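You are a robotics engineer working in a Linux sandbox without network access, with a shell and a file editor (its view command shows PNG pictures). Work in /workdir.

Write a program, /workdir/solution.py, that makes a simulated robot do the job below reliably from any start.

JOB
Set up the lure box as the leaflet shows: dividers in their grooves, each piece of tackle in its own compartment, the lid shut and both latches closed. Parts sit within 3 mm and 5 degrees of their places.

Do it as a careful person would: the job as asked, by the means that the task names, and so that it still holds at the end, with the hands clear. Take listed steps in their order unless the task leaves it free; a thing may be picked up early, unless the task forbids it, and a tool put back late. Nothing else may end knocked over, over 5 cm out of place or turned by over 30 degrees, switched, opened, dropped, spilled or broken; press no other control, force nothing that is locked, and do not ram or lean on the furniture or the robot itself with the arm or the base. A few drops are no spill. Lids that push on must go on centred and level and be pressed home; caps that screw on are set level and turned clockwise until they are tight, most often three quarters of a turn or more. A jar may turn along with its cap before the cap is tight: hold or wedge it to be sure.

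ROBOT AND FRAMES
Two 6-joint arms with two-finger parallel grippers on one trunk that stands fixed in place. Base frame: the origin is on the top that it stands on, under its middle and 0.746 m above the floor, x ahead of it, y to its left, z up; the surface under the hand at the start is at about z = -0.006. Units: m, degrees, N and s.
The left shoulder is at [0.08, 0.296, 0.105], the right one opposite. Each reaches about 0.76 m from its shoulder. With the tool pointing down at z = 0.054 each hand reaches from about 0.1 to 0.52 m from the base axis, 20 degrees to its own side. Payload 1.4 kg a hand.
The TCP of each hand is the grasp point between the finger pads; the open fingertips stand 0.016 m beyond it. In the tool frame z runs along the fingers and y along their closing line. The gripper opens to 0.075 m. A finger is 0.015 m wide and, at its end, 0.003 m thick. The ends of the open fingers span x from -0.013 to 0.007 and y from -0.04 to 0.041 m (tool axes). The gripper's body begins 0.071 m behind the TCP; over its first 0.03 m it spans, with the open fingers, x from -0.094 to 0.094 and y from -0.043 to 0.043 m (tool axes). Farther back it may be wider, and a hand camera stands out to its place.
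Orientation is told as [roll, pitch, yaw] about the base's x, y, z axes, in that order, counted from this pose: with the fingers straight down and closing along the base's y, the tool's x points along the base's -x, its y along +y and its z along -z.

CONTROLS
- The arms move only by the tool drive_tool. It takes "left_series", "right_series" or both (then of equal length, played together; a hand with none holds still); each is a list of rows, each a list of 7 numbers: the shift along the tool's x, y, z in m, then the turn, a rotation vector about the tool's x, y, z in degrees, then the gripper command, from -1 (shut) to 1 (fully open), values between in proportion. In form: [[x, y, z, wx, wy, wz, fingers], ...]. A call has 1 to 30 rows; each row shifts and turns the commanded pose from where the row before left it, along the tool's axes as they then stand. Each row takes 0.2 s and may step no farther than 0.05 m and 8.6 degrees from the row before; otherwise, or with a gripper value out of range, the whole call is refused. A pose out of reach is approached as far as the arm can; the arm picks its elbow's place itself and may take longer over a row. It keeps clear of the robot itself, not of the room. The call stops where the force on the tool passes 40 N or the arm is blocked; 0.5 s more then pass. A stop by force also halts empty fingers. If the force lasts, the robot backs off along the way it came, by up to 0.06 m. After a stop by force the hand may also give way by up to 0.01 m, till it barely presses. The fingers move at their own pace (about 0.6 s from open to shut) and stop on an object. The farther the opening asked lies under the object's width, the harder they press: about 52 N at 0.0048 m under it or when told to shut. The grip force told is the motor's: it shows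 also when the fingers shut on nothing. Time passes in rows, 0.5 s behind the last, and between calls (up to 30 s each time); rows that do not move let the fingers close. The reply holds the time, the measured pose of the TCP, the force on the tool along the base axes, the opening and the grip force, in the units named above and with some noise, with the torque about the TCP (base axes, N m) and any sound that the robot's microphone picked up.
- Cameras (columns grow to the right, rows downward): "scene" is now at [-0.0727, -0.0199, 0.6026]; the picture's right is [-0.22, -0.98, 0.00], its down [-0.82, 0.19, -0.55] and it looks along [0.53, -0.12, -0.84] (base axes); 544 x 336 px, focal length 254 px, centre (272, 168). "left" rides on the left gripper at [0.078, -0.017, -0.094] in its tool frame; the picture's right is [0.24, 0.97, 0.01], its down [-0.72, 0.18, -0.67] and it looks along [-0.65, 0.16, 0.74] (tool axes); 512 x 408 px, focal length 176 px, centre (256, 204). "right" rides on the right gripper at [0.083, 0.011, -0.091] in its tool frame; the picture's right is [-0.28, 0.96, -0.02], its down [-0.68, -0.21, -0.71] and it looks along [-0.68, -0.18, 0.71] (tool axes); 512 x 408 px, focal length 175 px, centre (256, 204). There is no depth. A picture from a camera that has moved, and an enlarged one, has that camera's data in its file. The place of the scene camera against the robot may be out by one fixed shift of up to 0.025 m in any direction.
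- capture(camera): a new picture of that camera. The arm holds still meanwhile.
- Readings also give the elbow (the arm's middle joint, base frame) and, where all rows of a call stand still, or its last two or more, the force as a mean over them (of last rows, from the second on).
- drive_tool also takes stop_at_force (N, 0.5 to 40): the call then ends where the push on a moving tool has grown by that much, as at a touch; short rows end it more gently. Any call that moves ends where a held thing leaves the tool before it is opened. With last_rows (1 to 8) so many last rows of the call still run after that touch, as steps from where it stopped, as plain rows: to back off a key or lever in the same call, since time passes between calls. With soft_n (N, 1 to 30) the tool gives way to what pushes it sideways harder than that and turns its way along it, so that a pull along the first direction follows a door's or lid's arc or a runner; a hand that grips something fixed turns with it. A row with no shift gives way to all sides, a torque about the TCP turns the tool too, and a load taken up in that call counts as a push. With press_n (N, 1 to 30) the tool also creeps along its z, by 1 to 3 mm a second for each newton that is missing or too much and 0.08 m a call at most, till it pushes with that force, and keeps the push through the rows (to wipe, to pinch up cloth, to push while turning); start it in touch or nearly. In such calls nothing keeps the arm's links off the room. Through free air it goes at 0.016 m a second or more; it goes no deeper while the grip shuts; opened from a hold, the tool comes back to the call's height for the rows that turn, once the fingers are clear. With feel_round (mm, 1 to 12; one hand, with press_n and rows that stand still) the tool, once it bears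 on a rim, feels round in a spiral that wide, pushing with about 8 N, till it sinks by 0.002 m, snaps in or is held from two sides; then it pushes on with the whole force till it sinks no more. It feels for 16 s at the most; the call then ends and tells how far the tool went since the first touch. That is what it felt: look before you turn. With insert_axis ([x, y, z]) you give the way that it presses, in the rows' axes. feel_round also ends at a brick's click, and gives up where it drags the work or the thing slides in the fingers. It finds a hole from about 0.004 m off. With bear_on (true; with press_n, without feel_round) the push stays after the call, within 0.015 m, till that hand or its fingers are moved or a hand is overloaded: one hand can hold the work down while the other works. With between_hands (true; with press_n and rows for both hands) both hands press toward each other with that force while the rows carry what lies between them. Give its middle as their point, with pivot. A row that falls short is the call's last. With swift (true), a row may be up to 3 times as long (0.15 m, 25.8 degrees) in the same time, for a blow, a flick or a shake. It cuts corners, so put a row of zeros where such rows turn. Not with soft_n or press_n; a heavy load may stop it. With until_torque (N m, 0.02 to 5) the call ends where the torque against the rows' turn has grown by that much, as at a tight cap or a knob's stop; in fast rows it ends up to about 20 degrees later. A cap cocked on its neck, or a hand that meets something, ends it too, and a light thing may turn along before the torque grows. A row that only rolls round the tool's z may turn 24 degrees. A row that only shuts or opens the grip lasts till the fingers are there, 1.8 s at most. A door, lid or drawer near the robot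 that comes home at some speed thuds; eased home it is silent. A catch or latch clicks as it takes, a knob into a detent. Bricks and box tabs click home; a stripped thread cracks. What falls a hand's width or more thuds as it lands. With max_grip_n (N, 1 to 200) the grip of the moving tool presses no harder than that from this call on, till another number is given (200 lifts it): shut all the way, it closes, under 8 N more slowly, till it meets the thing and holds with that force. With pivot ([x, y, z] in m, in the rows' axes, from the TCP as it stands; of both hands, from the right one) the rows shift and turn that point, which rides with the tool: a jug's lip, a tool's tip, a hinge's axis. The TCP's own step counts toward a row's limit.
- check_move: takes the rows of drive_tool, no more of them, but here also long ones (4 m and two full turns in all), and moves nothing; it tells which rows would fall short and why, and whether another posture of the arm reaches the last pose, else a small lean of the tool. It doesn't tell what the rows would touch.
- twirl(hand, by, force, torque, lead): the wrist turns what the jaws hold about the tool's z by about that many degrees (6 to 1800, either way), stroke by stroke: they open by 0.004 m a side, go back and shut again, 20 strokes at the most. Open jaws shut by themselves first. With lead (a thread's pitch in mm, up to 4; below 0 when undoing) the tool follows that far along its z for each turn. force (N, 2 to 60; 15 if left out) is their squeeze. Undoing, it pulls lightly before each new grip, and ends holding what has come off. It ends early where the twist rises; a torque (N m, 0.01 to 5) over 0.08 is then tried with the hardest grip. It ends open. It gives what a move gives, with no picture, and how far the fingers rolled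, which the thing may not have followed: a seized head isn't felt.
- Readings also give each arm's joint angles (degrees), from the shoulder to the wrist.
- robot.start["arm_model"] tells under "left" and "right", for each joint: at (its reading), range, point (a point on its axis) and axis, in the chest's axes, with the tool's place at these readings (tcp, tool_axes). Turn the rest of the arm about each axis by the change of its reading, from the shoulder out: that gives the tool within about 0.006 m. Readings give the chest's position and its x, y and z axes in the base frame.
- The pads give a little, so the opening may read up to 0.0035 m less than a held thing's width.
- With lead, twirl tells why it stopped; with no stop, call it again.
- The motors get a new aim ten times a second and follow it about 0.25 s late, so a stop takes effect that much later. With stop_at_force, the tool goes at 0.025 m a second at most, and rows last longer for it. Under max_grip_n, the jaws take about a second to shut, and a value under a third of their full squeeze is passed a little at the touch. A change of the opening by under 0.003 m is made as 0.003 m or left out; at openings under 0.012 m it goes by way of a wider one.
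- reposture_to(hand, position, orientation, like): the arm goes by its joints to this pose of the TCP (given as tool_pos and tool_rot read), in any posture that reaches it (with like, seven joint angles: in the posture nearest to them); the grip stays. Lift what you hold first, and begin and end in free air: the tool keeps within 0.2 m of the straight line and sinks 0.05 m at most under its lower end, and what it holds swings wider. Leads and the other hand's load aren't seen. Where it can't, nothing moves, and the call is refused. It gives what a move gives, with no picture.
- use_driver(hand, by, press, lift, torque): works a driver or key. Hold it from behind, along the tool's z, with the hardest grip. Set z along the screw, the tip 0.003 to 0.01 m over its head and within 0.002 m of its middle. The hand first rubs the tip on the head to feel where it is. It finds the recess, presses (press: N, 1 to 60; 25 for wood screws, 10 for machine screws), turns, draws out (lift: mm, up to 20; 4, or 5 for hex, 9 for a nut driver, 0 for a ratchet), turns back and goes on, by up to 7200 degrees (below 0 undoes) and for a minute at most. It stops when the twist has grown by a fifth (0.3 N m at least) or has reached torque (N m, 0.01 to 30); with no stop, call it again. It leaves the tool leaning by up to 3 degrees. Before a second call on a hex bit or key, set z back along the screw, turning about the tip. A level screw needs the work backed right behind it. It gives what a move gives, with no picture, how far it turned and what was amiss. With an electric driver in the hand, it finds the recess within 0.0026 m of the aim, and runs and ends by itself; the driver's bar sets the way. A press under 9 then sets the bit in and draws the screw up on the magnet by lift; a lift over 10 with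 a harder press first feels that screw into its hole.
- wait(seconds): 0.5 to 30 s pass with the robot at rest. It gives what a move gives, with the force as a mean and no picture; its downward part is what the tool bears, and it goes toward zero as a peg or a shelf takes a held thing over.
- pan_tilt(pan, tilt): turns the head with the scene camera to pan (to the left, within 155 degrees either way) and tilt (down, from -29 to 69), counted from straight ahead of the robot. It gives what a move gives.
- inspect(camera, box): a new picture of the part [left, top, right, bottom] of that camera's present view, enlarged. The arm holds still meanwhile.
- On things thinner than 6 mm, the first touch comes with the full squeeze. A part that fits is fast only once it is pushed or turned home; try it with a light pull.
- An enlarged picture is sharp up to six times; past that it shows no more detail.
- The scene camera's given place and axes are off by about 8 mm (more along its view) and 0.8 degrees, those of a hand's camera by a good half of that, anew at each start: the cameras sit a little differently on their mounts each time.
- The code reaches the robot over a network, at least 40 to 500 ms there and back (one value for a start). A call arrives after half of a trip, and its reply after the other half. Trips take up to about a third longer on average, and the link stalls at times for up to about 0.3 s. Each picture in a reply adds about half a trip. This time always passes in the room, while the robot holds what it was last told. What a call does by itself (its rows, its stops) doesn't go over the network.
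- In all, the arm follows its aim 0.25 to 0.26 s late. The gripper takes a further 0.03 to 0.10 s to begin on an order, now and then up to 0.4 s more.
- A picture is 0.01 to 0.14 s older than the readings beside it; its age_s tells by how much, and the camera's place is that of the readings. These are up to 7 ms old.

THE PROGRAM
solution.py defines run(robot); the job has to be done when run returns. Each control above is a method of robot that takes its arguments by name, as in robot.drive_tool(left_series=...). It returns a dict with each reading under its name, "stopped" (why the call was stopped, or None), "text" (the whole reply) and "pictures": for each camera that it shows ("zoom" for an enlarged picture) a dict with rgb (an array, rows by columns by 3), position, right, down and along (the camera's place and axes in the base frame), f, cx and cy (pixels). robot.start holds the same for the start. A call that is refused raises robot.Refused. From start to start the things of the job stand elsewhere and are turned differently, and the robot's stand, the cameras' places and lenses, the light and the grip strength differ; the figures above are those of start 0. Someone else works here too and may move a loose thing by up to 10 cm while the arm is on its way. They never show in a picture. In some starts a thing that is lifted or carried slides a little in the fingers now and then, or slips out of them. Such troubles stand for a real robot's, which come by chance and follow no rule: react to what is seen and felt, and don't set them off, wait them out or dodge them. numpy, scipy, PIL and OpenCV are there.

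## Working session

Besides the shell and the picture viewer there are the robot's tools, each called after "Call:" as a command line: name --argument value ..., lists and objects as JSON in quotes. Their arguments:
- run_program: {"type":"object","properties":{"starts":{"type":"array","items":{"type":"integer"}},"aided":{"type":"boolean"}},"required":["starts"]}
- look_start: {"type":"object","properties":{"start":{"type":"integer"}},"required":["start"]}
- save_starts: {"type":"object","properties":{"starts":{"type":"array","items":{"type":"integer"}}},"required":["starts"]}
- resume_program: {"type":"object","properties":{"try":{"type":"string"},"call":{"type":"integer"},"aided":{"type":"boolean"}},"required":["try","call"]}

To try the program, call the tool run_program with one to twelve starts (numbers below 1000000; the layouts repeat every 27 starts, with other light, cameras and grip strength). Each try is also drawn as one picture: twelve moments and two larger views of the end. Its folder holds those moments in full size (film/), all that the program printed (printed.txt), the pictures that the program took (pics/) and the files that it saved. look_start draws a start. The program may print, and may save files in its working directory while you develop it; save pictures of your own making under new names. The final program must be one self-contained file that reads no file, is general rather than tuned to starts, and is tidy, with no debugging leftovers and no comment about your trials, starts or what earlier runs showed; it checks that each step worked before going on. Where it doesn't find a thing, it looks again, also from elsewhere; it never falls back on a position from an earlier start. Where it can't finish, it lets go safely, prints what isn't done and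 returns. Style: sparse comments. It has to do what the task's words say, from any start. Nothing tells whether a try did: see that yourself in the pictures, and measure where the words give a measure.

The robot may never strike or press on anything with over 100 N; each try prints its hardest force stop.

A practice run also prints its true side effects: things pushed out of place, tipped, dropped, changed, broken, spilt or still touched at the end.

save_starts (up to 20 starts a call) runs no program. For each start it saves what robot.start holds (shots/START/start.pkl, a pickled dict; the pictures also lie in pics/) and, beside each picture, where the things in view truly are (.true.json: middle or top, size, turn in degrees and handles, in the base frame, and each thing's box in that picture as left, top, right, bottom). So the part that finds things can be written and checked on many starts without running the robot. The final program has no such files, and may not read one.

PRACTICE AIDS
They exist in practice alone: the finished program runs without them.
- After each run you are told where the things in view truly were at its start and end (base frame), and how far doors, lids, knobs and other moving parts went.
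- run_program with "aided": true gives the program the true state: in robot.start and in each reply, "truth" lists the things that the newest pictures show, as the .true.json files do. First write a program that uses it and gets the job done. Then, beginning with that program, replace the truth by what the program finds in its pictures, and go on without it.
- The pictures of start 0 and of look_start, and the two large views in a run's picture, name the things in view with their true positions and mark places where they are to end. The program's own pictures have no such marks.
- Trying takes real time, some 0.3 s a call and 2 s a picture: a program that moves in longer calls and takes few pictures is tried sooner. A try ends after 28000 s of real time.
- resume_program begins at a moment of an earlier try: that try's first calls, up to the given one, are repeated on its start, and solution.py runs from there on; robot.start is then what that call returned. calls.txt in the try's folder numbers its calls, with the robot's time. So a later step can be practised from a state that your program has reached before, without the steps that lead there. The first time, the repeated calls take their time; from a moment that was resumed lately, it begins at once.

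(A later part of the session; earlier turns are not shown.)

View /workdir/pics/m0.png

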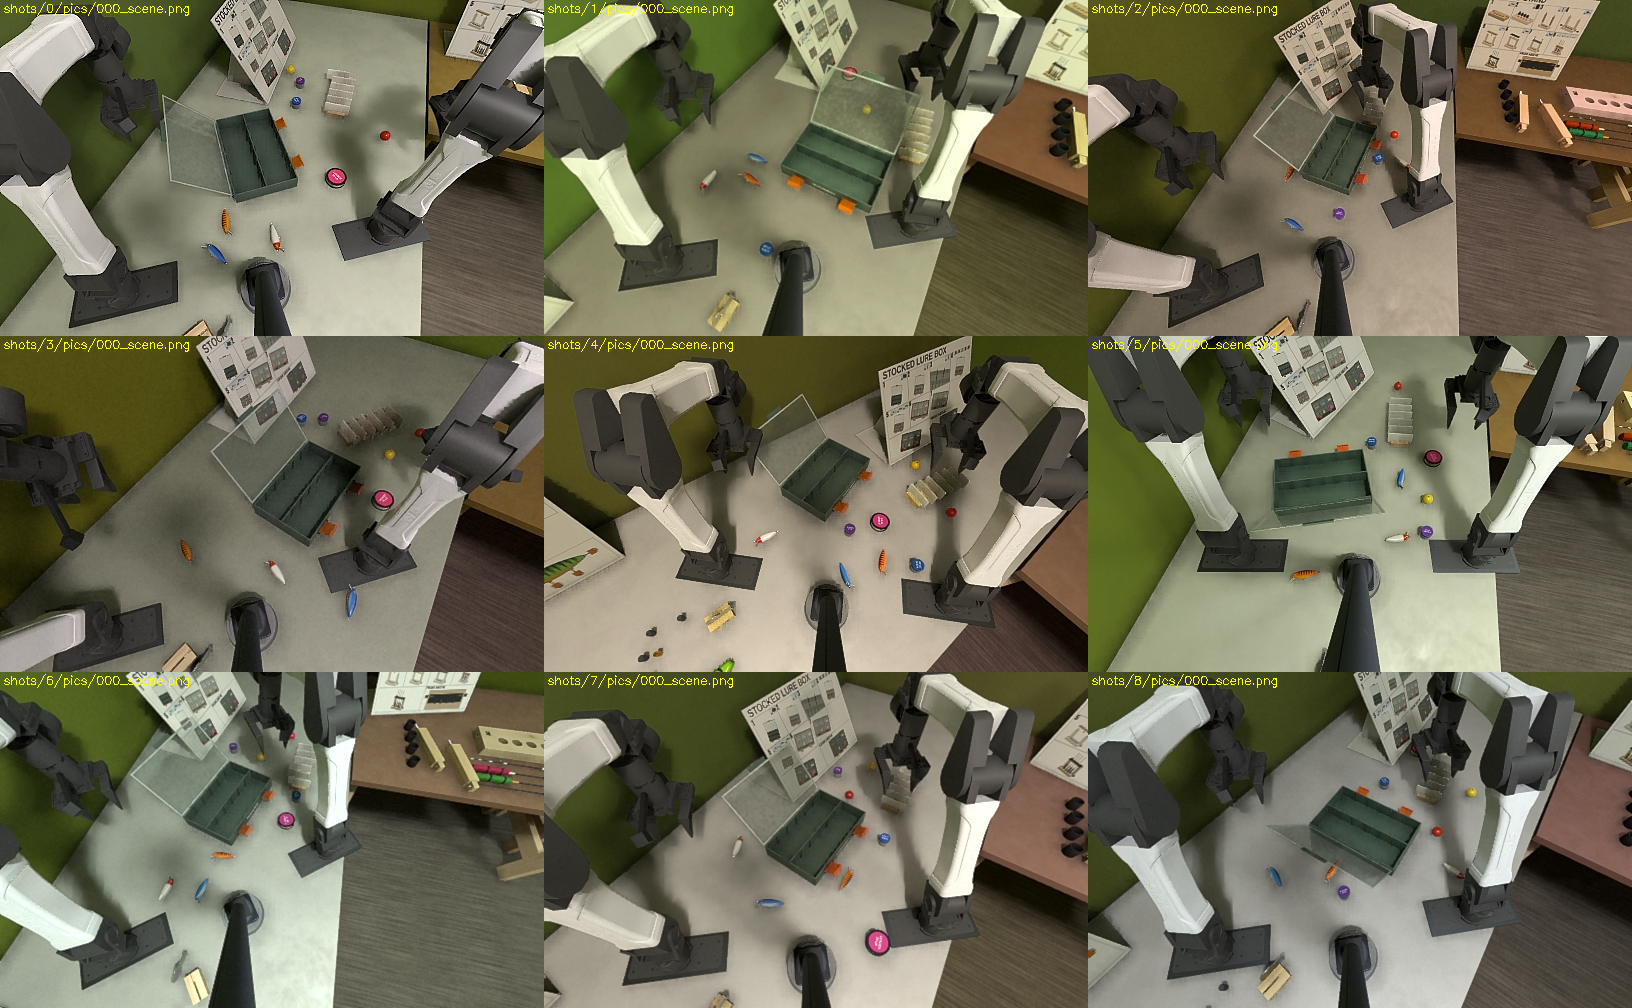

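View /workdir/pics/m1.png

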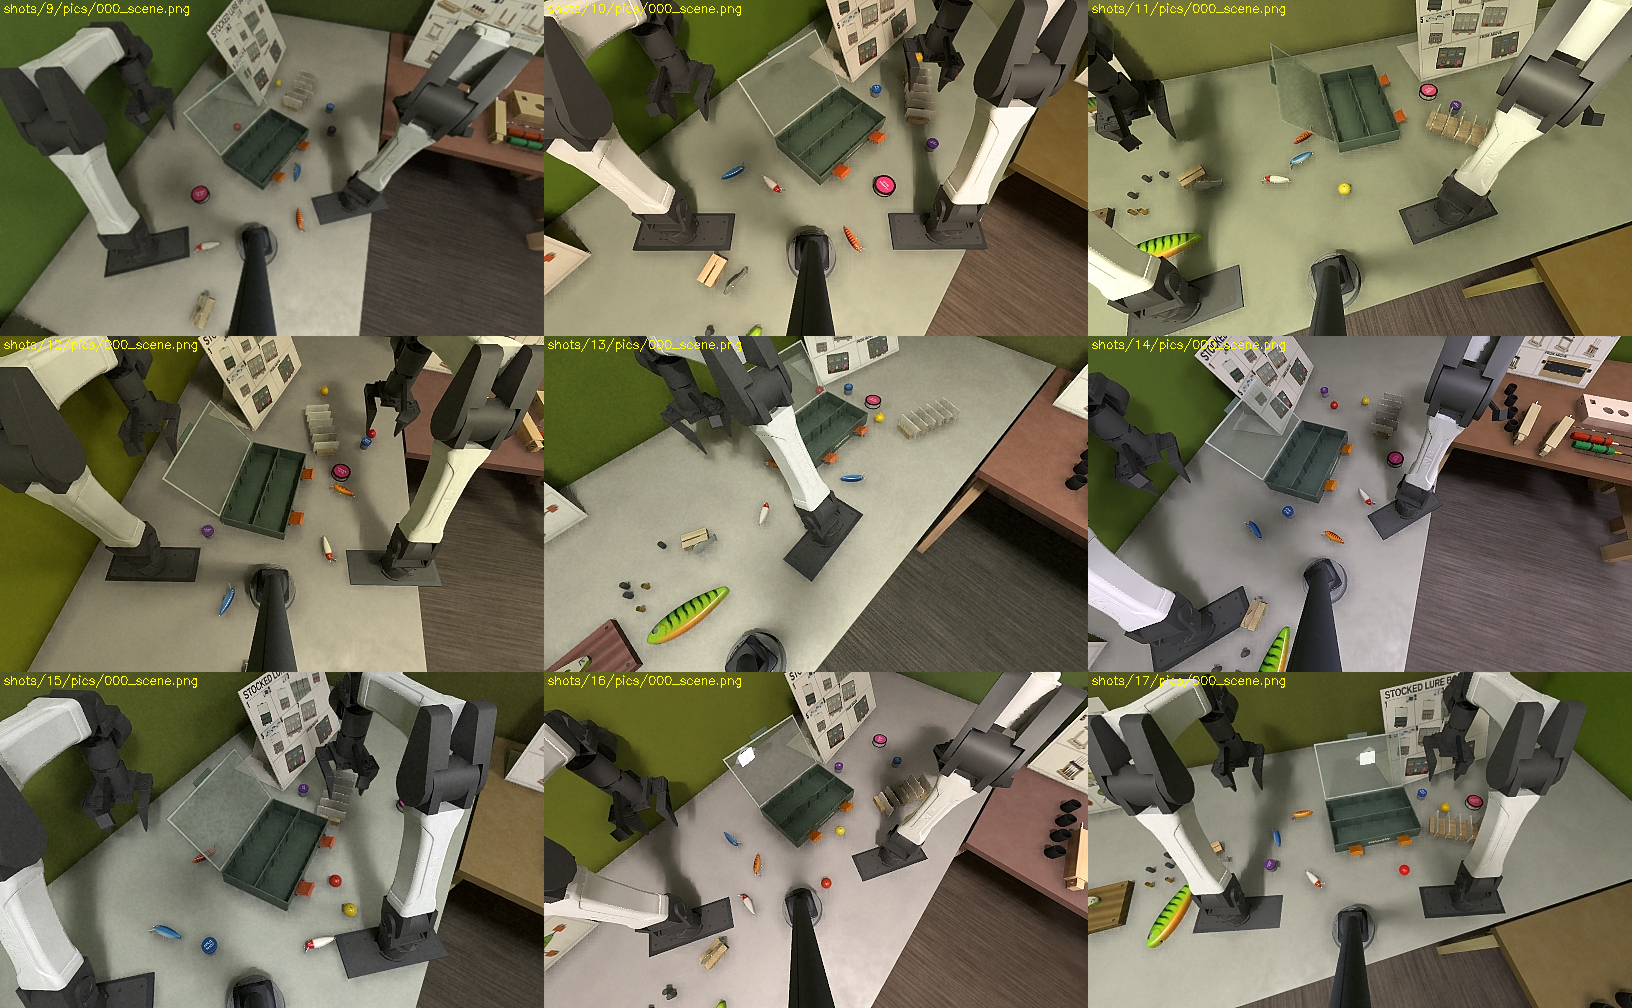

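View /workdir/pics/m2.png

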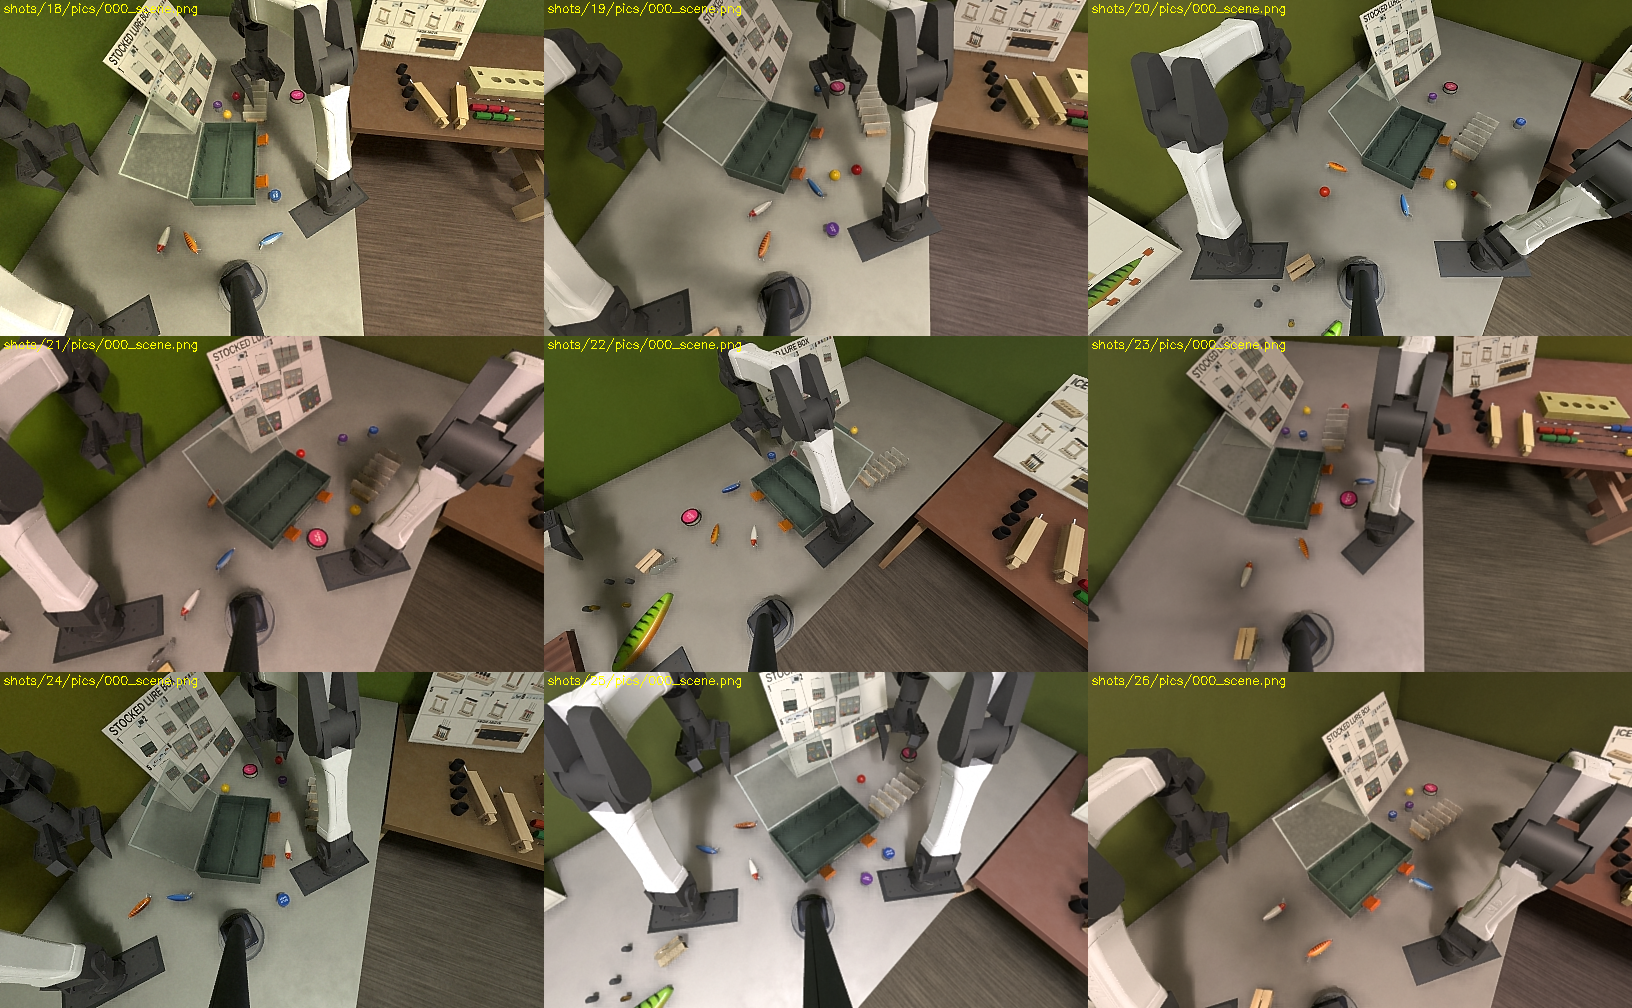

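```bash
cd /workdir; cat > dev/truth.py <<'E'
import json,sys
def things(s):
    out=[]
    for c in ('scene','left','right'):
        for t in json.load(open(f'shots/{s}/pics/000_{c}.true.json'))['things']:
            if not any(o['name']==t['name'] and o.get('centre')==t.get('centre') for o in out): out.append(t)
    return out
if __name__=='__main__':
  for s in range(27):
    T=things(s)
    print('---',s)
    for n in sorted(set(t['name'] for t in T)):
        L=[t for t in T if t['name']==n]
        print('  ',n, L[0].get('size'), ' | '.join('%.3f %.3f %.3f y%s'%(*t['centre'],t.get('yaw',t.get('now'))) for t in L))
E
python3 dev/truth.py
```

```text
--- 0
   divider [0.003, 0.079, 0.039] 0.463 -0.333 0.020 y-30.0 | 0.492 -0.350 0.020 y-30.0 | 0.522 -0.367 0.020 y-30.0 | 0.551 -0.384 0.020 y-30.0 | 0.581 -0.401 0.020 y-30.0 | 0.621 -0.397 0.020 y-29.0
   leader spool [0.056, 0.056, 0.018] 0.226 -0.245 0.003 y-155.0
   lure box [0.27, 0.177, 0.045] 0.358 -0.045 0.017 y4.0
   lure box lid None 0.348 0.101 0.105 y130.0
   round bobber [0.031, 0.031, 0.034] 0.330 -0.441 0.011 y-35.0 | 0.707 -0.245 0.011 y85.0
   small crankbait [0.069, 0.024, 0.018] 0.168 0.064 0.003 y-3.0 | 0.096 0.100 0.003 y-145.0 | 0.101 -0.046 0.003 y1.0
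   split shot tub [0.032, 0.032, 0.028] 0.531 -0.217 0.008 y-176.0
   swivel tub [0.032, 0.032, 0.028] 0.627 -0.259 0.008 y138.0
--- 1
   divider [0.003, 0.079, 0.039] 0.252 -0.363 0.025 y-29.0 | 0.282 -0.379 0.025 y-29.0 | 0.312 -0.395 0.025 y-29.0 | 0.342 -0.412 0.025 y-29.0 | 0.372 -0.428 0.025 y-29.0 | 0.401 -0.444 0.025 y-29.0
   divider block [0.2, 0.06, 0.018] 0.326 -0.403 0.009 y-29.0
   leader spool [0.056, 0.056, 0.018] 0.641 -0.270 0.009 y162.0
   lure box [0.27, 0.177, 0.045] 0.252 -0.142 0.022 y-126.0
   round bobber [0.031, 0.031, 0.034] 0.617 -0.323 0.017 y142.0 | 0.452 -0.283 0.017 y-40.0
   small crankbait [0.069, 0.024, 0.018] 0.253 0.104 0.009 y-136.0 | 0.320 0.086 0.009 y-124.0 | 0.266 0.220 0.009 y-37.0
   split shot tub [0.032, 0.032, 0.028] 0.052 0.067 0.014 y-121.0
   swivel tub [0.032, 0.032, 0.028] 0.547 -0.480 0.014 y-49.0
--- 2
   divider [0.003, 0.079, 0.039] 0.421 -0.301 0.019 y-38.0 | 0.448 -0.322 0.019 y-38.0 | 0.475 -0.343 0.019 y-38.0 | 0.501 -0.364 0.019 y-38.0 | 0.528 -0.385 0.019 y-38.0 | 0.554 -0.407 0.019 y-38.0
   leader spool [0.056, 0.056, 0.018] 0.530 -0.562 0.002 y-38.0
   lure box [0.27, 0.177, 0.045] 0.319 -0.143 0.016 y-44.0
   right lure box latch None 0.301 -0.268 0.021 y70.0
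   round bobber [0.031, 0.031, 0.034] 0.327 -0.357 0.010 y179.0 | 0.416 -0.532 0.010 y133.0
   small crankbait [0.069, 0.024, 0.018] 0.324 0.048 0.002 y139.0 | 0.140 0.081 0.002 y-143.0 | 0.202 -0.329 0.002 y24.0
   split shot tub [0.032, 0.032, 0.028] 0.249 -0.250 0.007 y87.0
   swivel tub [0.032, 0.032, 0.028] 0.114 -0.057 0.007 y-123.0
--- 3
   divider [0.003, 0.079, 0.039] 0.448 -0.416 0.019 y-81.0 | 0.453 -0.449 0.019 y-81.0 | 0.458 -0.483 0.019 y-81.0 | 0.464 -0.516 0.019 y-81.0 | 0.469 -0.550 0.019 y-81.0 | 0.474 -0.584 0.019 y-81.0
   leader spool [0.056, 0.056, 0.018] 0.205 -0.414 0.002 y-63.0
   lure box [0.27, 0.177, 0.045] 0.283 -0.231 0.016 y-51.0
   right lure box latch None 0.250 -0.354 0.021 y70.0
   round bobber [0.031, 0.031, 0.034] 0.392 -0.639 0.010 y-142.0 | 0.341 -0.504 0.010 y103.0
   small crankbait [0.069, 0.024, 0.018] 0.207 0.116 0.002 y14.0 | -0.014 -0.222 0.002 y146.0 | 0.097 -0.080 0.002 y-163.0
   split shot tub [0.032, 0.032, 0.028] 0.552 -0.300 0.007 y-69.0
   swivel tub [0.032, 0.032, 0.028] 0.536 -0.370 0.007 y-95.0
--- 4
   divider [0.003, 0.079, 0.039] 0.358 -0.245 0.025 y-54.0 | 0.378 -0.272 0.025 y-54.0 | 0.398 -0.300 0.025 y-54.0 | 0.418 -0.327 0.025 y-54.0 | 0.438 -0.355 0.025 y-54.0 | 0.457 -0.382 0.025 y-54.0
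   divider block [0.2, 0.06, 0.018] 0.407 -0.313 0.009 y-54.0
   leader spool [0.056, 0.056, 0.018] 0.257 -0.131 0.009 y5.0
   lure box [0.27, 0.177, 0.045] 0.394 0.043 0.022 y-28.0
   round bobber [0.031, 0.031, 0.034] 0.319 -0.346 0.017 y-24.0 | 0.496 -0.254 0.017 y-150.0
   small crankbait [0.069, 0.024, 0.018] 0.137 -0.140 0.009 y-5.0 | 0.085 -0.041 0.009 y26.0 | 0.159 0.196 0.009 y-54.0
   split shot tub [0.032, 0.032, 0.028] 0.136 -0.227 0.014 y-180.0
   swivel tub [0.032, 0.032, 0.028] 0.215 -0.042 0.014 y88.0
--- 5
   divider [0.003, 0.079, 0.039] 0.441 -0.135 0.023 y-4.0 | 0.475 -0.137 0.023 y-4.0 | 0.509 -0.140 0.023 y-4.0 | 0.542 -0.142 0.023 y-4.0 | 0.576 -0.145 0.023 y-4.0 | 0.610 -0.148 0.023 y-4.0
   leader spool [0.056, 0.056, 0.018] 0.370 -0.236 0.007 y12.0
   lure box [0.27, 0.177, 0.045] 0.278 0.109 0.020 y99.0
   right lure box latch None 0.368 0.199 0.026 y70.0
   round bobber [0.031, 0.031, 0.034] 0.717 -0.149 0.015 y-128.0 | 0.219 -0.198 0.015 y117.0
   small crankbait [0.069, 0.024, 0.018] 0.006 0.134 0.007 y-82.0 | 0.293 -0.129 0.007 y-16.0 | 0.105 -0.105 0.007 y99.0
   split shot tub [0.032, 0.032, 0.028] 0.428 -0.041 0.012 y84.0
   swivel tub [0.032, 0.032, 0.028] 0.117 -0.180 0.012 y-101.0
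--- 6
   divider [0.003, 0.079, 0.039] 0.310 -0.347 0.021 y-42.0 | 0.342 -0.362 0.021 y-43.0 | 0.369 -0.384 0.021 y-42.0 | 0.386 -0.415 0.021 y-42.0 | 0.412 -0.438 0.021 y-42.0 | 0.437 -0.461 0.021 y-42.0
   leader spool [0.056, 0.056, 0.018] 0.203 -0.239 0.004 y-19.0
   lure box [0.27, 0.177, 0.045] 0.347 -0.108 0.018 y-54.0
   right lure box latch None 0.307 -0.228 0.024 y70.0
   round bobber [0.031, 0.031, 0.034] 0.542 -0.447 0.012 y-143.0 | 0.491 -0.284 0.012 y-109.0
   small crankbait [0.069, 0.024, 0.018] 0.181 -0.008 0.004 y-124.0 | 0.110 0.080 0.004 y-49.0 | 0.161 0.169 0.004 y133.0
   split shot tub [0.032, 0.032, 0.028] 0.268 -0.313 0.009 y-9.0
   swivel tub [0.032, 0.032, 0.028] 0.584 -0.210 0.009 y-110.0
--- 7
   divider [0.003, 0.079, 0.039] 0.430 -0.313 0.021 y-39.0 | 0.456 -0.334 0.021 y-39.0 | 0.483 -0.356 0.021 y-39.0 | 0.509 -0.377 0.021 y-39.0 | 0.536 -0.399 0.021 y-39.0 | 0.562 -0.420 0.021 y-39.0
   leader spool [0.056, 0.056, 0.018] 0.030 -0.158 0.004 y153.0
   lure box [0.27, 0.177, 0.045] 0.346 -0.062 0.018 y-42.0
   right lure box latch None 0.333 -0.188 0.024 y70.0
   round bobber [0.031, 0.031, 0.034] 0.495 -0.186 0.012 y-95.0 | 0.625 -0.296 0.012 y-123.0
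   small crankbait [0.069, 0.024, 0.018] 0.199 -0.117 0.004 y140.0 | 0.155 0.089 0.004 y-100.0 | 0.343 0.179 0.004 y163.0
   split shot tub [0.032, 0.032, 0.028] 0.304 -0.251 0.009 y-120.0
   swivel tub [0.032, 0.032, 0.028] 0.611 -0.167 0.009 y-134.0
--- 8
   divider [0.003, 0.079, 0.039] 0.426 -0.294 0.018 y-37.0 | 0.453 -0.315 0.018 y-37.0 | 0.481 -0.335 0.018 y-37.0 | 0.508 -0.355 0.018 y-37.0 | 0.535 -0.376 0.018 y-37.0 | 0.562 -0.396 0.018 y-37.0
   leader spool [0.056, 0.056, 0.018] 0.646 -0.326 0.001 y-34.0
   left lure box latch None 0.364 -0.206 0.020 y70.0
   lure box [0.27, 0.177, 0.045] 0.335 -0.082 0.015 y50.0
   round bobber [0.031, 0.031, 0.034] 0.291 -0.284 0.009 y21.0 | 0.417 -0.436 0.009 y143.0
   small crankbait [0.069, 0.024, 0.018] 0.215 0.026 0.001 y-38.0 | 0.223 0.180 0.001 y-156.0 | 0.167 -0.294 0.001 y41.0
   split shot tub [0.032, 0.032, 0.028] 0.498 -0.170 0.006 y-163.0
   swivel tub [0.032, 0.032, 0.028] 0.149 0.003 0.006 y104.0
--- 9
   divider [0.003, 0.079, 0.039] 0.492 -0.238 0.018 y-40.0 | 0.518 -0.259 0.018 y-40.0 | 0.531 -0.293 0.018 y-40.0 | 0.570 -0.303 0.018 y-40.0 | 0.596 -0.325 0.018 y-40.0 | 0.622 -0.347 0.018 y-40.0
   leader spool [0.056, 0.056, 0.018] 0.190 0.146 0.002 y-86.0
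   lure box [0.27, 0.177, 0.045] 0.311 -0.098 0.015 y-50.0
   lure box lid None 0.423 -0.004 0.104 y130.0
   round bobber [0.031, 0.031, 0.034] 0.428 -0.007 0.010 y4.0 | 0.629 -0.214 0.010 y-62.0
   small crankbait [0.069, 0.024, 0.018] 0.043 -0.134 0.002 y-10.0 | 0.199 -0.171 0.002 y152.0 | 0.031 0.138 0.002 y-93.0
   split shot tub [0.032, 0.032, 0.028] 0.437 -0.375 0.007 y59.0
   swivel tub [0.032, 0.032, 0.028] 0.328 -0.340 0.007 y132.0
--- 10
   divider [0.003, 0.079, 0.039] 0.398 -0.317 0.016 y-8.0 | 0.431 -0.322 0.016 y-8.0 | 0.465 -0.327 0.016 y-8.0 | 0.499 -0.332 0.016 y-8.0 | 0.532 -0.336 0.016 y-8.0 | 0.566 -0.341 0.016 y-8.0
   divider block [0.2, 0.06, 0.018] 0.481 -0.329 -0.001 y-8.0
   leader spool [0.056, 0.056, 0.018] 0.174 -0.187 -0.001 y37.0
   lure box [0.27, 0.177, 0.045] 0.332 -0.058 0.013 y-45.0
   right lure box latch None 0.313 -0.184 0.018 y70.0
   round bobber [0.031, 0.031, 0.034] 0.652 -0.364 0.007 y139.0
   small crankbait [0.069, 0.024, 0.018] 0.038 -0.096 -0.001 y31.0 | 0.216 0.207 -0.001 y123.0 | 0.180 0.101 -0.001 y47.0
   split shot tub [0.032, 0.032, 0.028] 0.499 -0.202 0.004 y-178.0
   swivel tub [0.032, 0.032, 0.028] 0.296 -0.335 0.004 y-121.0
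--- 11
   divider [0.003, 0.079, 0.039] 0.316 -0.390 0.020 y-133.0 | 0.293 -0.415 0.020 y-133.0 | 0.270 -0.440 0.020 y-133.0 | 0.246 -0.464 0.020 y-133.0 | 0.223 -0.489 0.020 y-133.0 | 0.200 -0.514 0.020 y-133.0
   lead weight [0.013, 0.013, 0.023] 0.388 0.344 0.006 y-108.0
   leader spool [0.056, 0.056, 0.018] 0.427 -0.427 0.003 y111.0
   lure box [0.27, 0.177, 0.045] 0.436 -0.202 0.017 y-4.0
   round bobber [0.031, 0.031, 0.034] 0.192 -0.647 0.011 y-99.0 | 0.195 -0.082 0.011 y99.0
   small crankbait [0.069, 0.024, 0.018] 0.390 -0.025 0.003 y112.0 | 0.318 0.001 0.003 y-76.0 | 0.278 0.074 0.003 y-115.0
   split shot tub [0.032, 0.032, 0.028] 0.129 -0.400 0.008 y152.0
   swivel tub [0.032, 0.032, 0.028] 0.339 -0.470 0.008 y-171.0
--- 12
   divider [0.003, 0.079, 0.039] 0.434 -0.163 0.020 y5.0 | 0.467 -0.160 0.020 y5.0 | 0.501 -0.157 0.020 y5.0 | 0.535 -0.154 0.020 y5.0 | 0.569 -0.151 0.020 y5.0 | 0.603 -0.148 0.020 y5.0
   leader spool [0.056, 0.056, 0.018] 0.344 -0.204 0.004 y-130.0
   lure box [0.27, 0.177, 0.045] 0.278 0.016 0.017 y-15.0
   lure box lid None 0.315 0.158 0.106 y130.0
   round bobber [0.031, 0.031, 0.034] 0.502 -0.324 0.012 y70.0 | 0.720 -0.185 0.012 y-35.0
   small crankbait [0.069, 0.024, 0.018] 0.279 -0.199 0.004 y-121.0 | -0.024 0.106 0.004 y157.0 | 0.102 -0.140 0.004 y11.0
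   split shot tub [0.032, 0.032, 0.028] 0.458 -0.297 0.009 y46.0
   swivel tub [0.032, 0.032, 0.028] 0.141 0.171 0.009 y91.0
--- 13
   divider [0.003, 0.079, 0.039] 0.070 -0.755 0.019 y-113.0 | 0.056 -0.786 0.019 y-113.0 | 0.043 -0.817 0.019 y-113.0 | 0.029 -0.848 0.019 y-113.0 | 0.016 -0.880 0.019 y-113.0 | 0.002 -0.911 0.019 y-113.0
   leader spool [0.056, 0.056, 0.018] 0.229 -0.808 0.003 y-5.0
   lure box [0.27, 0.177, 0.045] 0.283 -0.579 0.016 y-93.0
   lure lower shell [0.179, 0.053, 0.025] 0.268 0.277 0.018 y-96.0
   round bobber [0.031, 0.031, 0.034] 0.411 -0.738 0.011 y-3.0 | 0.166 -0.743 0.011 y80.0
   small crankbait [0.069, 0.024, 0.018] 0.307 -0.390 0.003 y-166.0 | 0.102 -0.489 0.003 y41.0 | 0.225 -0.251 0.003 y117.0
   split shot tub [0.032, 0.032, 0.028] 0.333 -0.807 0.008 y66.0
   treble hook [0.021, 0.055, 0.018] 0.291 0.459 0.003 y-102.0
--- 14
   divider [0.003, 0.079, 0.039] 0.353 -0.404 0.017 y-50.0 | 0.366 -0.436 0.017 y-50.0 | 0.397 -0.455 0.017 y-50.0 | 0.419 -0.481 0.017 y-50.0 | 0.440 -0.506 0.017 y-50.0 | 0.463 -0.533 0.017 y-50.0
   leader spool [0.056, 0.056, 0.018] 0.228 -0.378 0.001 y114.0
   lure box [0.27, 0.177, 0.045] 0.365 -0.132 0.014 y-49.0
   lure box lid None 0.476 -0.036 0.103 y130.0
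   round bobber [0.031, 0.031, 0.034] 0.561 -0.323 0.009 y123.0 | 0.519 -0.439 0.009 y95.0
   small crankbait [0.069, 0.024, 0.018] 0.094 -0.071 0.001 y-152.0 | 0.231 0.112 0.001 y-171.0 | 0.156 -0.218 0.001 y2.0
   split shot tub [0.032, 0.032, 0.028] 0.227 0.006 0.006 y20.0
   swivel tub [0.032, 0.032, 0.028] 0.649 -0.326 0.006 y152.0
--- 15
   divider [0.003, 0.079, 0.039] 0.422 -0.283 0.017 y-31.0 | 0.451 -0.300 0.017 y-31.0 | 0.480 -0.318 0.017 y-31.0 | 0.509 -0.336 0.017 y-31.0 | 0.538 -0.353 0.017 y-31.0 | 0.567 -0.371 0.017 y-31.0
   leader spool [0.056, 0.056, 0.018] 0.427 -0.527 0.000 y37.0
   lure box [0.27, 0.177, 0.045] 0.332 -0.118 0.014 y-38.0
   right lure box latch None 0.329 -0.245 0.020 y70.0
   round bobber [0.031, 0.031, 0.034] 0.223 -0.231 0.008 y-156.0 | 0.147 -0.239 0.008 y-139.0
   small crankbait [0.069, 0.024, 0.018] 0.361 0.073 0.000 y115.0 | 0.175 0.166 0.000 y-122.0 | 0.091 -0.150 0.000 y-87.0
   split shot tub [0.032, 0.032, 0.028] 0.127 0.075 0.005 y-57.0
   swivel tub [0.032, 0.032, 0.028] 0.537 -0.235 0.005 y-10.0
--- 16
   divider [0.003, 0.079, 0.039] 0.227 -0.360 0.025 y-88.0 | 0.242 -0.393 0.025 y-88.0 | 0.244 -0.427 0.025 y-88.0 | 0.245 -0.461 0.025 y-88.0 | 0.262 -0.494 0.025 y-89.0 | 0.247 -0.529 0.025 y-88.0
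   divider block [0.2, 0.06, 0.018] 0.244 -0.443 0.009 y-88.0
   leader spool [0.056, 0.056, 0.018] 0.520 -0.490 0.009 y-42.0
   lure box [0.27, 0.177, 0.045] 0.314 -0.123 0.022 y-63.0
   round bobber [0.031, 0.031, 0.034] 0.044 -0.085 0.017 y-6.0 | 0.189 -0.185 0.017 y-149.0
   small crankbait [0.069, 0.024, 0.018] 0.165 0.090 0.009 y-20.0 | 0.275 0.150 0.009 y28.0 | 0.063 0.140 0.009 y-164.0
   split shot tub [0.032, 0.032, 0.028] 0.389 -0.494 0.014 y-177.0
   swivel tub [0.032, 0.032, 0.028] 0.436 -0.277 0.014 y96.0
--- 17
   divider [0.003, 0.079, 0.039] 0.294 -0.276 0.025 y-104.0 | 0.286 -0.309 0.025 y-104.0 | 0.278 -0.342 0.025 y-104.0 | 0.270 -0.375 0.025 y-104.0 | 0.262 -0.408 0.025 y-104.0 | 0.253 -0.441 0.025 y-104.0
   divider block [0.2, 0.06, 0.018] 0.274 -0.358 0.008 y-104.0
   leader spool [0.056, 0.056, 0.018] 0.384 -0.436 0.008 y-96.0
   lure box [0.27, 0.177, 0.045] 0.326 -0.075 0.022 y-80.0
   round bobber [0.031, 0.031, 0.034] 0.149 -0.153 0.016 y-111.0 | 0.364 -0.327 0.016 y-123.0
   small crankbait [0.069, 0.024, 0.018] 0.367 0.153 0.008 y-80.0 | 0.283 0.227 0.008 y-163.0 | 0.139 0.103 0.008 y41.0
   split shot tub [0.032, 0.032, 0.028] 0.425 -0.260 0.013 y-154.0
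   swivel tub [0.032, 0.032, 0.028] 0.184 0.229 0.013 y167.0
--- 18
   divider [0.003, 0.079, 0.039] 0.440 -0.276 0.025 y-32.0 | 0.469 -0.294 0.025 y-32.0 | 0.498 -0.312 0.025 y-32.0 | 0.527 -0.330 0.025 y-32.0 | 0.556 -0.348 0.025 y-32.0 | 0.588 -0.357 0.025 y-32.0
   leader spool [0.056, 0.056, 0.018] 0.461 -0.468 0.008 y-102.0
   lure box [0.27, 0.177, 0.045] 0.322 -0.122 0.022 y-31.0
   right lure box latch None 0.334 -0.249 0.028 y70.0
   round bobber [0.031, 0.031, 0.034] 0.577 -0.271 0.016 y-55.0 | 0.507 -0.202 0.016 y-48.0
   small crankbait [0.069, 0.024, 0.018] 0.158 0.064 0.008 y6.0 | 0.060 -0.109 0.008 y-95.0 | 0.198 0.121 0.008 y-41.0
   split shot tub [0.032, 0.032, 0.028] 0.153 -0.180 0.013 y-27.0
   swivel tub [0.032, 0.032, 0.028] 0.561 -0.191 0.013 y6.0
--- 19
   divider [0.003, 0.079, 0.039] 0.352 -0.399 0.023 y-14.0 | 0.385 -0.407 0.023 y-14.0 | 0.418 -0.416 0.023 y-14.0 | 0.451 -0.425 0.022 y-14.0 | 0.484 -0.433 0.023 y-14.0 | 0.517 -0.441 0.023 y-14.0
   leader spool [0.056, 0.056, 0.018] 0.575 -0.367 0.006 y2.0
   lure box [0.27, 0.177, 0.045] 0.402 -0.096 0.020 y-41.0
   right lure box latch None 0.392 -0.223 0.025 y70.0
   round bobber [0.031, 0.031, 0.034] 0.241 -0.280 0.014 y146.0 | 0.246 -0.217 0.014 y85.0
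   small crankbait [0.069, 0.024, 0.018] 0.129 0.009 0.006 y-36.0 | 0.230 -0.156 0.006 y16.0 | 0.221 0.000 0.006 y-74.0
   split shot tub [0.032, 0.032, 0.028] 0.583 -0.297 0.011 y122.0
   swivel tub [0.032, 0.032, 0.028] 0.106 -0.151 0.011 y3.0
--- 20
   divider [0.003, 0.079, 0.039] 0.380 -0.331 0.024 y-40.0 | 0.407 -0.353 0.024 y-40.0 | 0.433 -0.375 0.024 y-40.0 | 0.459 -0.397 0.024 y-40.0 | 0.484 -0.418 0.024 y-40.0 | 0.511 -0.441 0.024 y-40.0
   leader spool [0.056, 0.056, 0.018] 0.716 -0.367 0.007 y110.0
   lure box [0.27, 0.177, 0.045] 0.412 -0.153 0.021 y-32.0
   lure box lid None 0.489 -0.028 0.109 y130.0
   round bobber [0.031, 0.031, 0.034] 0.242 0.104 0.015 y142.0 | 0.263 -0.265 0.015 y-63.0
   small crankbait [0.069, 0.024, 0.018] 0.330 0.075 0.007 y-116.0 | 0.199 -0.124 0.007 y6.0 | 0.218 -0.339 0.007 y-140.0
   split shot tub [0.032, 0.032, 0.028] 0.510 -0.565 0.012 y133.0
   swivel tub [0.032, 0.032, 0.028] 0.648 -0.281 0.012 y120.0
--- 21
   divider [0.003, 0.079, 0.039] 0.252 -0.384 0.018 y-54.0 | 0.272 -0.411 0.018 y-54.0 | 0.292 -0.439 0.018 y-54.0 | 0.312 -0.467 0.018 y-54.0 | 0.331 -0.494 0.018 y-54.0 | 0.351 -0.522 0.018 y-54.0
   divider block [0.2, 0.06, 0.018] 0.301 -0.452 0.002 y-54.0
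   leader spool [0.056, 0.056, 0.018] 0.146 -0.208 0.002 y175.0
   lure box [0.27, 0.177, 0.045] 0.294 -0.147 0.015 y-54.0
   round bobber [0.031, 0.031, 0.034] 0.441 -0.255 0.010 y104.0 | 0.202 -0.338 0.010 y-139.0
   small crankbait [0.069, 0.024, 0.018] 0.336 0.040 0.002 y-35.0 | 0.146 0.035 0.002 y-51.0 | 0.064 0.126 0.002 y-43.0
   split shot tub [0.032, 0.032, 0.028] 0.478 -0.527 0.007 y-98.0
   swivel tub [0.032, 0.032, 0.028] 0.468 -0.410 0.007 y105.0
--- 22
   divider [0.003, 0.079, 0.039] 0.151 -0.514 0.020 y-95.0 | 0.148 -0.548 0.020 y-95.0 | 0.146 -0.582 0.020 y-95.0 | 0.143 -0.616 0.020 y-95.0 | 0.140 -0.650 0.020 y-95.0 | 0.137 -0.684 0.020 y-95.0
   lead weight [0.013, 0.013, 0.023] 0.369 0.275 0.006 y-41.0
   leader spool [0.056, 0.056, 0.018] 0.415 0.024 0.004 y-170.0
   lure box [0.27, 0.177, 0.045] 0.263 -0.281 0.017 y-178.0
   round bobber [0.031, 0.031, 0.034] 0.419 -0.395 0.012 y93.0 | 0.359 -0.674 0.012 y-2.0
   small crankbait [0.069, 0.024, 0.018] 0.308 -0.007 0.004 y-41.0 | 0.436 -0.133 0.004 y79.0 | 0.225 -0.094 0.004 y-36.0
   split shot tub [0.032, 0.032, 0.028] 0.459 -0.322 0.009 y-150.0
   swivel tub [0.032, 0.032, 0.028] 0.400 -0.456 0.009 y-127.0
--- 23
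   divider [0.003, 0.079, 0.039] 0.408 -0.439 0.016 y-49.0 | 0.430 -0.465 0.016 y-49.0 | 0.452 -0.491 0.016 y-49.0 | 0.474 -0.516 0.016 y-49.0 | 0.497 -0.542 0.016 y-49.0 | 0.519 -0.568 0.016 y-49.0
   leader spool [0.056, 0.056, 0.018] 0.208 -0.322 0.000 y-61.0
   lure box [0.27, 0.177, 0.045] 0.368 -0.226 0.013 y-53.0
   right lure box latch None 0.332 -0.348 0.019 y70.0
   round bobber [0.031, 0.031, 0.034] 0.536 -0.616 0.008 y16.0 | 0.630 -0.493 0.008 y139.0
   small crankbait [0.069, 0.024, 0.018] 0.185 -0.125 0.000 y159.0 | 0.222 -0.404 0.000 y-137.0 | 0.234 0.023 0.000 y130.0
   split shot tub [0.032, 0.032, 0.028] 0.526 -0.396 0.005 y-146.0
   swivel tub [0.032, 0.032, 0.028] 0.584 -0.360 0.005 y9.0
--- 24
   divider [0.003, 0.079, 0.039] 0.186 -0.335 0.023 y-36.0 | 0.214 -0.354 0.023 y-36.0 | 0.232 -0.384 0.023 y-35.0 | 0.269 -0.394 0.023 y-36.0 | 0.290 -0.421 0.023 y-37.0 | 0.324 -0.434 0.023 y-36.0
   leader spool [0.056, 0.056, 0.018] 0.504 -0.250 0.006 y-100.0
   lure box [0.27, 0.177, 0.045] 0.260 -0.105 0.020 y-34.0
   right lure box latch None 0.265 -0.232 0.026 y70.0
   round bobber [0.031, 0.031, 0.034] 0.500 -0.366 0.014 y22.0 | 0.464 -0.137 0.014 y154.0
   small crankbait [0.069, 0.024, 0.018] 0.191 0.209 0.006 y114.0 | 0.166 0.109 0.006 y63.0 | 0.155 -0.216 0.006 y-26.0
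   split shot tub [0.032, 0.032, 0.028] 0.029 -0.131 0.011 y86.0
   swivel tub [0.032, 0.032, 0.028] 0.398 -0.327 0.011 y63.0
--- 25
   divider [0.003, 0.079, 0.039] 0.294 -0.243 0.022 y-55.0 | 0.314 -0.271 0.022 y-55.0 | 0.333 -0.299 0.022 y-55.0 | 0.352 -0.327 0.022 y-55.0 | 0.372 -0.355 0.022 y-55.0 | 0.391 -0.383 0.022 y-55.0
   divider block [0.2, 0.06, 0.018] 0.342 -0.312 0.006 y-55.0
   leader spool [0.056, 0.056, 0.018] 0.509 -0.406 0.006 y12.0
   lure box [0.27, 0.177, 0.045] 0.231 -0.065 0.019 y-59.0
   round bobber [0.031, 0.031, 0.034] 0.417 -0.213 0.014 y137.0 | 0.325 -0.522 0.014 y-18.0
   small crankbait [0.069, 0.024, 0.018] 0.292 0.168 0.006 y89.0 | 0.225 0.277 0.006 y66.0 | 0.144 0.144 0.006 y16.0
   split shot tub [0.032, 0.032, 0.028] 0.141 -0.229 0.011 y97.0
   swivel tub [0.032, 0.032, 0.028] 0.076 -0.152 0.011 y-110.0
--- 26
   divider [0.003, 0.079, 0.039] 0.424 -0.383 0.023 y-67.0 | 0.437 -0.414 0.023 y-67.0 | 0.451 -0.446 0.023 y-67.0 | 0.464 -0.477 0.023 y-67.0 | 0.478 -0.508 0.023 y-67.0 | 0.491 -0.539 0.023 y-67.0
   leader spool [0.056, 0.056, 0.018] 0.626 -0.526 0.006 y5.0
   lure box [0.27, 0.177, 0.045] 0.343 -0.163 0.020 y-60.0
   right lure box latch None 0.292 -0.279 0.025 y70.0
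   round bobber [0.031, 0.031, 0.034] 0.133 -0.371 0.014 y-126.0 | 0.629 -0.436 0.014 y57.0
   small crankbait [0.069, 0.024, 0.018] 0.148 0.004 0.006 y-73.0 | 0.243 -0.306 0.006 y-139.0 | 0.277 0.099 0.006 y117.0
   split shot tub [0.032, 0.032, 0.028] 0.520 -0.324 0.011 y-77.0
   swivel tub [0.032, 0.032, 0.028] 0.550 -0.401 0.011 y-74.0
```

```bash
cd /workdir; cat > solution.py <<'E'
import numpy as np, cv2, time
def proj(c,p):
    d=np.array(p)-c['position']; z=d@c['along']
    return c['cx']+c['f']*(d@c['right'])/z, c['cy']+c['f']*(d@c['down'])/z
def run(robot):
    print(robot.start.get('truth'))
    r=robot.pan_tilt(pan=-12,tilt=35)
    print(r['text'], r['pictures'].keys())
    r=robot.capture(camera='scene'); c=r['pictures']['scene']
    print(r['text']); print(r.get('truth'))
    def z(p,w):
        u,v=proj(c,p); h=w*336/544
        r=robot.inspect(camera='scene',box=[int(u-w/2),int(v-h/2),int(u+w/2),int(v+h/2)])
        print(r['text'],{k:(v if k!='rgb' else v.shape) for k,v in r['pictures']['zoom'].items()}); print(r.get('truth'))
    z([0.62,-0.08,0.15],200)
    z([0.62,-0.08,0.22],100)
    z([0.62,-0.08,0.08],100)
    r=robot.pan_tilt(pan=-12,tilt=55)
    r=robot.capture(camera='scene'); c=r['pictures']['scene']
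    z([0.358,-0.045,0.017],170)
    z([0.358,-0.045,0.017],90)
    z([0.30,-0.13,0.017],60)
    z([0.54,-0.37,0.02],90)
    z([0.6,-0.24,0.0],90)
    z([0.12,0.03,0.0],110)
    z([0.348,0.101,0.105],170)
    r=robot.inspect(camera='scene',box=[200,100,300,200]); print(r['text'], r['pictures']['zoom']['rgb'].shape)
    r=robot.inspect(camera='left',box=[150,140,350,240]); print(r['text'], r['pictures']['zoom']['rgb'].shape)
E
```

```text
(no output)
```

Call:
run_program --starts '[0]' --aided true

```text
start 0: the program ran to its end; ended at 8 s after 16 calls; force stops 0; side effects: none; picture: runs/004_start0/film.png
truly, at the start (base frame, m): lure box middle [0.358, -0.045, 0.017], turned 4.0 degrees; divider middle [0.463, -0.333, 0.02], turned -30.0 degrees; divider middle [0.492, -0.35, 0.02], turned -30.0 degrees; divider middle [0.522, -0.367, 0.02], turned -30.0 degrees; divider middle [0.551, -0.384, 0.02], turned -30.0 degrees; divider middle [0.581, -0.401, 0.02], turned -30.0 degrees; divider middle [0.621, -0.397, 0.02], turned -29.0 degrees; round bobber middle [0.33, -0.441, 0.011], turned -35.0 degrees; split shot tub middle [0.531, -0.217, 0.008], turned -176.0 degrees; round bobber middle [0.707, -0.245, 0.011], turned 85.0 degrees; swivel tub middle [0.627, -0.259, 0.008], turned 138.0 degrees; leader spool middle [0.226, -0.245, 0.003], turned -155.0 degrees; small crankbait middle [0.168, 0.064, 0.003], turned -3.0 degrees; small crankbait middle [0.096, 0.1, 0.003], turned -145.0 degrees; small crankbait middle [0.101, -0.046, 0.003], turned 1.0 degrees; lure box lid middle [0.348, 0.101, 0.105], turned to 130.0 degrees (shut 0.0, open 130.0)
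truly, at the end (base frame, m): lure box middle [0.358, -0.045, 0.017], turned 4.0 degrees; divider middle [0.463, -0.333, 0.02], turned -30.0 degrees; divider middle [0.492, -0.35, 0.02], turned -30.0 degrees; divider middle [0.522, -0.367, 0.02], turned -30.0 degrees; divider middle [0.551, -0.384, 0.02], turned -30.0 degrees; divider middle [0.581, -0.401, 0.02], turned -30.0 degrees; divider middle [0.621, -0.397, 0.02], turned -29.0 degrees; round bobber middle [0.33, -0.441, 0.011], turned -35.0 degrees; split shot tub middle [0.531, -0.217, 0.008], turned -176.0 degrees; round bobber middle [0.707, -0.245, 0.011], turned 85.0 degrees; swivel tub middle [0.627, -0.259, 0.008], turned 138.0 degrees; leader spool middle [0.226, -0.245, 0.003], turned -155.0 degrees; small crankbait middle [0.168, 0.064, 0.003], turned -3.0 degrees; small crankbait middle [0.096, 0.1, 0.003], turned -145.0 degrees; small crankbait middle [0.101, -0.046, 0.003], turned 1.0 degrees; lure box lid middle [0.348, 0.101, 0.105], turned to 130.0 degrees (shut 0.0, open 130.0)
truly, parts that move: lure box lid turns from 0 (shut) to 130 (open) degrees: 130 at the start, 130 to 130 on the way, 130 at the end; right lure box latch turns from 0 (shut) to 70 (open) degrees: 70 at the start, 70 to 70 on the way, 70 at the end; left lure box latch turns from 0 (shut) to 70 (open) degrees: 70 at the start, 70 to 70 on the way, 70 at the end
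gb': (336, 544, 3)}
[{'name': 'lure box', 'centre': [0.358, -0.045, 0.017], 'size': [0.27, 0.177, 0.045], 'yaw': 4.0, 'tilt': 0, 'foot_top_z': [-0.006, 0.039]}, {'name': 'divider', 'centre': [0.463, -0.333, 0.02], 'size': [0.003, 0.079, 0.039], 'yaw': -30.0, 'tilt': 3, 'foot_top_z': [0.0, 0.039]}, {'name': 'divider', 'centre': [0.492, -0.35, 0.02], 'size': [0.003, 0.079, 0.039], 'yaw': -30.0, 'tilt': 3, 'foot_top_z': [0.0, 0.039]}, {'name': 'divider', 'centre': [0.522, -0.367, 0.02], 'size': [0.003, 0.079, 0.039], 'yaw': -30.0, 'tilt': 3, 'foot_top_z': [0.0, 0.039]}, {'name': 'divider', 'centre': [0.551, -0.384, 0.02], 'size': [0.003, 0.079, 0.039], 'yaw': -30.0, 'tilt': 3, 'foot_top_z': [0.0, 0.039]}, {'name': 'divider', 'centre': [0.581, -0.401, 0.02], 'size': [0.003, 0.079, 0.039], 'yaw': -30.0, 'tilt': 3, 'foot_top_z': [0.0, 0.039]}, {'name': 'divider', 'centre': [0.621, -0.397, 0.02], 'size': [0.003, 0.079, 0.039], 'yaw': -29.0, 'tilt': 3, 'foot_top_z': [0.0, 0.039]}, {'name': 'round bobber', 'centre': [0.33, -0.441, 0.011], 'size': [0.031, 0.031, 0.034], 'yaw': -35.0, 'tilt': 0, 'foot_top_z': [-0.006, 0.028]}, {'name': 'split shot tub', 'centre': [0.531, -0.217, 0.008], 'size': [0.032, 0.032, 0.028], 'yaw': -176.0, 'tilt': 0, 'foot_top_z': [-0.006, 0.022]}, {'name': 'round bobber', 'centre': [0.707, -0.245, 0.011], 'size': [0.031, 0.031, 0.034], 'yaw': 85.0, 'tilt': 0, 'foot_top_z': [-0.006, 0.028]}, {'name': 'swivel tub', 'centre': [0.627, -0.259, 0.008], 'size': [0.032, 0.032, 0.028], 'yaw': 138.0, 'tilt': 0, 'foot_top_z': [-0.006, 0.022]}, {'name': 'leader spool', 'centre': [0.226, -0.245, 0.003], 'size': [0.056, 0.056, 0.018], 'yaw': -155.0, 'tilt': 0, 'foot_top_z': [-0.006, 0.012]}, {'name': 'small crankbait', 'centre': [0.168, 0.064, 0.003], 'size': [0.069, 0.024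, 0.018], 'yaw': -3.0, 'tilt': 0, 'foot_top_z': [-0.006, 0.012]}, {'name': 'small crankbait', 'centre': [0.096, 0.1, 0.003], 'size': [0.069, 0.024, 0.018], 'yaw': -145.0, 'tilt': 0, 'foot_top_z': [-0.006, 0.012]}, {'name': 'small crankbait', 'centre': [0.101, -0.046, 0.003], 'size': [0.069, 0.024, 0.018], 'yaw': 1.0, 'tilt': 0, 'foot_top_z': [-0.006, 0.012]}, {'name': 'lure box lid', 'centre': [0.348, 0.101, 0.105], 'handles': [[0.344, 0.16, 0.175]], 'moves': 'turns', 'axis': [-1.0, -0.07, 0.0], 'pivot': [0.352, 0.044, 0.039], 'now': 130.0, 'shut_open': [0.0, 130.0]}]
3.36 times; it has an f, cx and cy of its own (336, 544, 3)
2.56 times; it has an f, cx and cy of its own (408, 512, 3)
```

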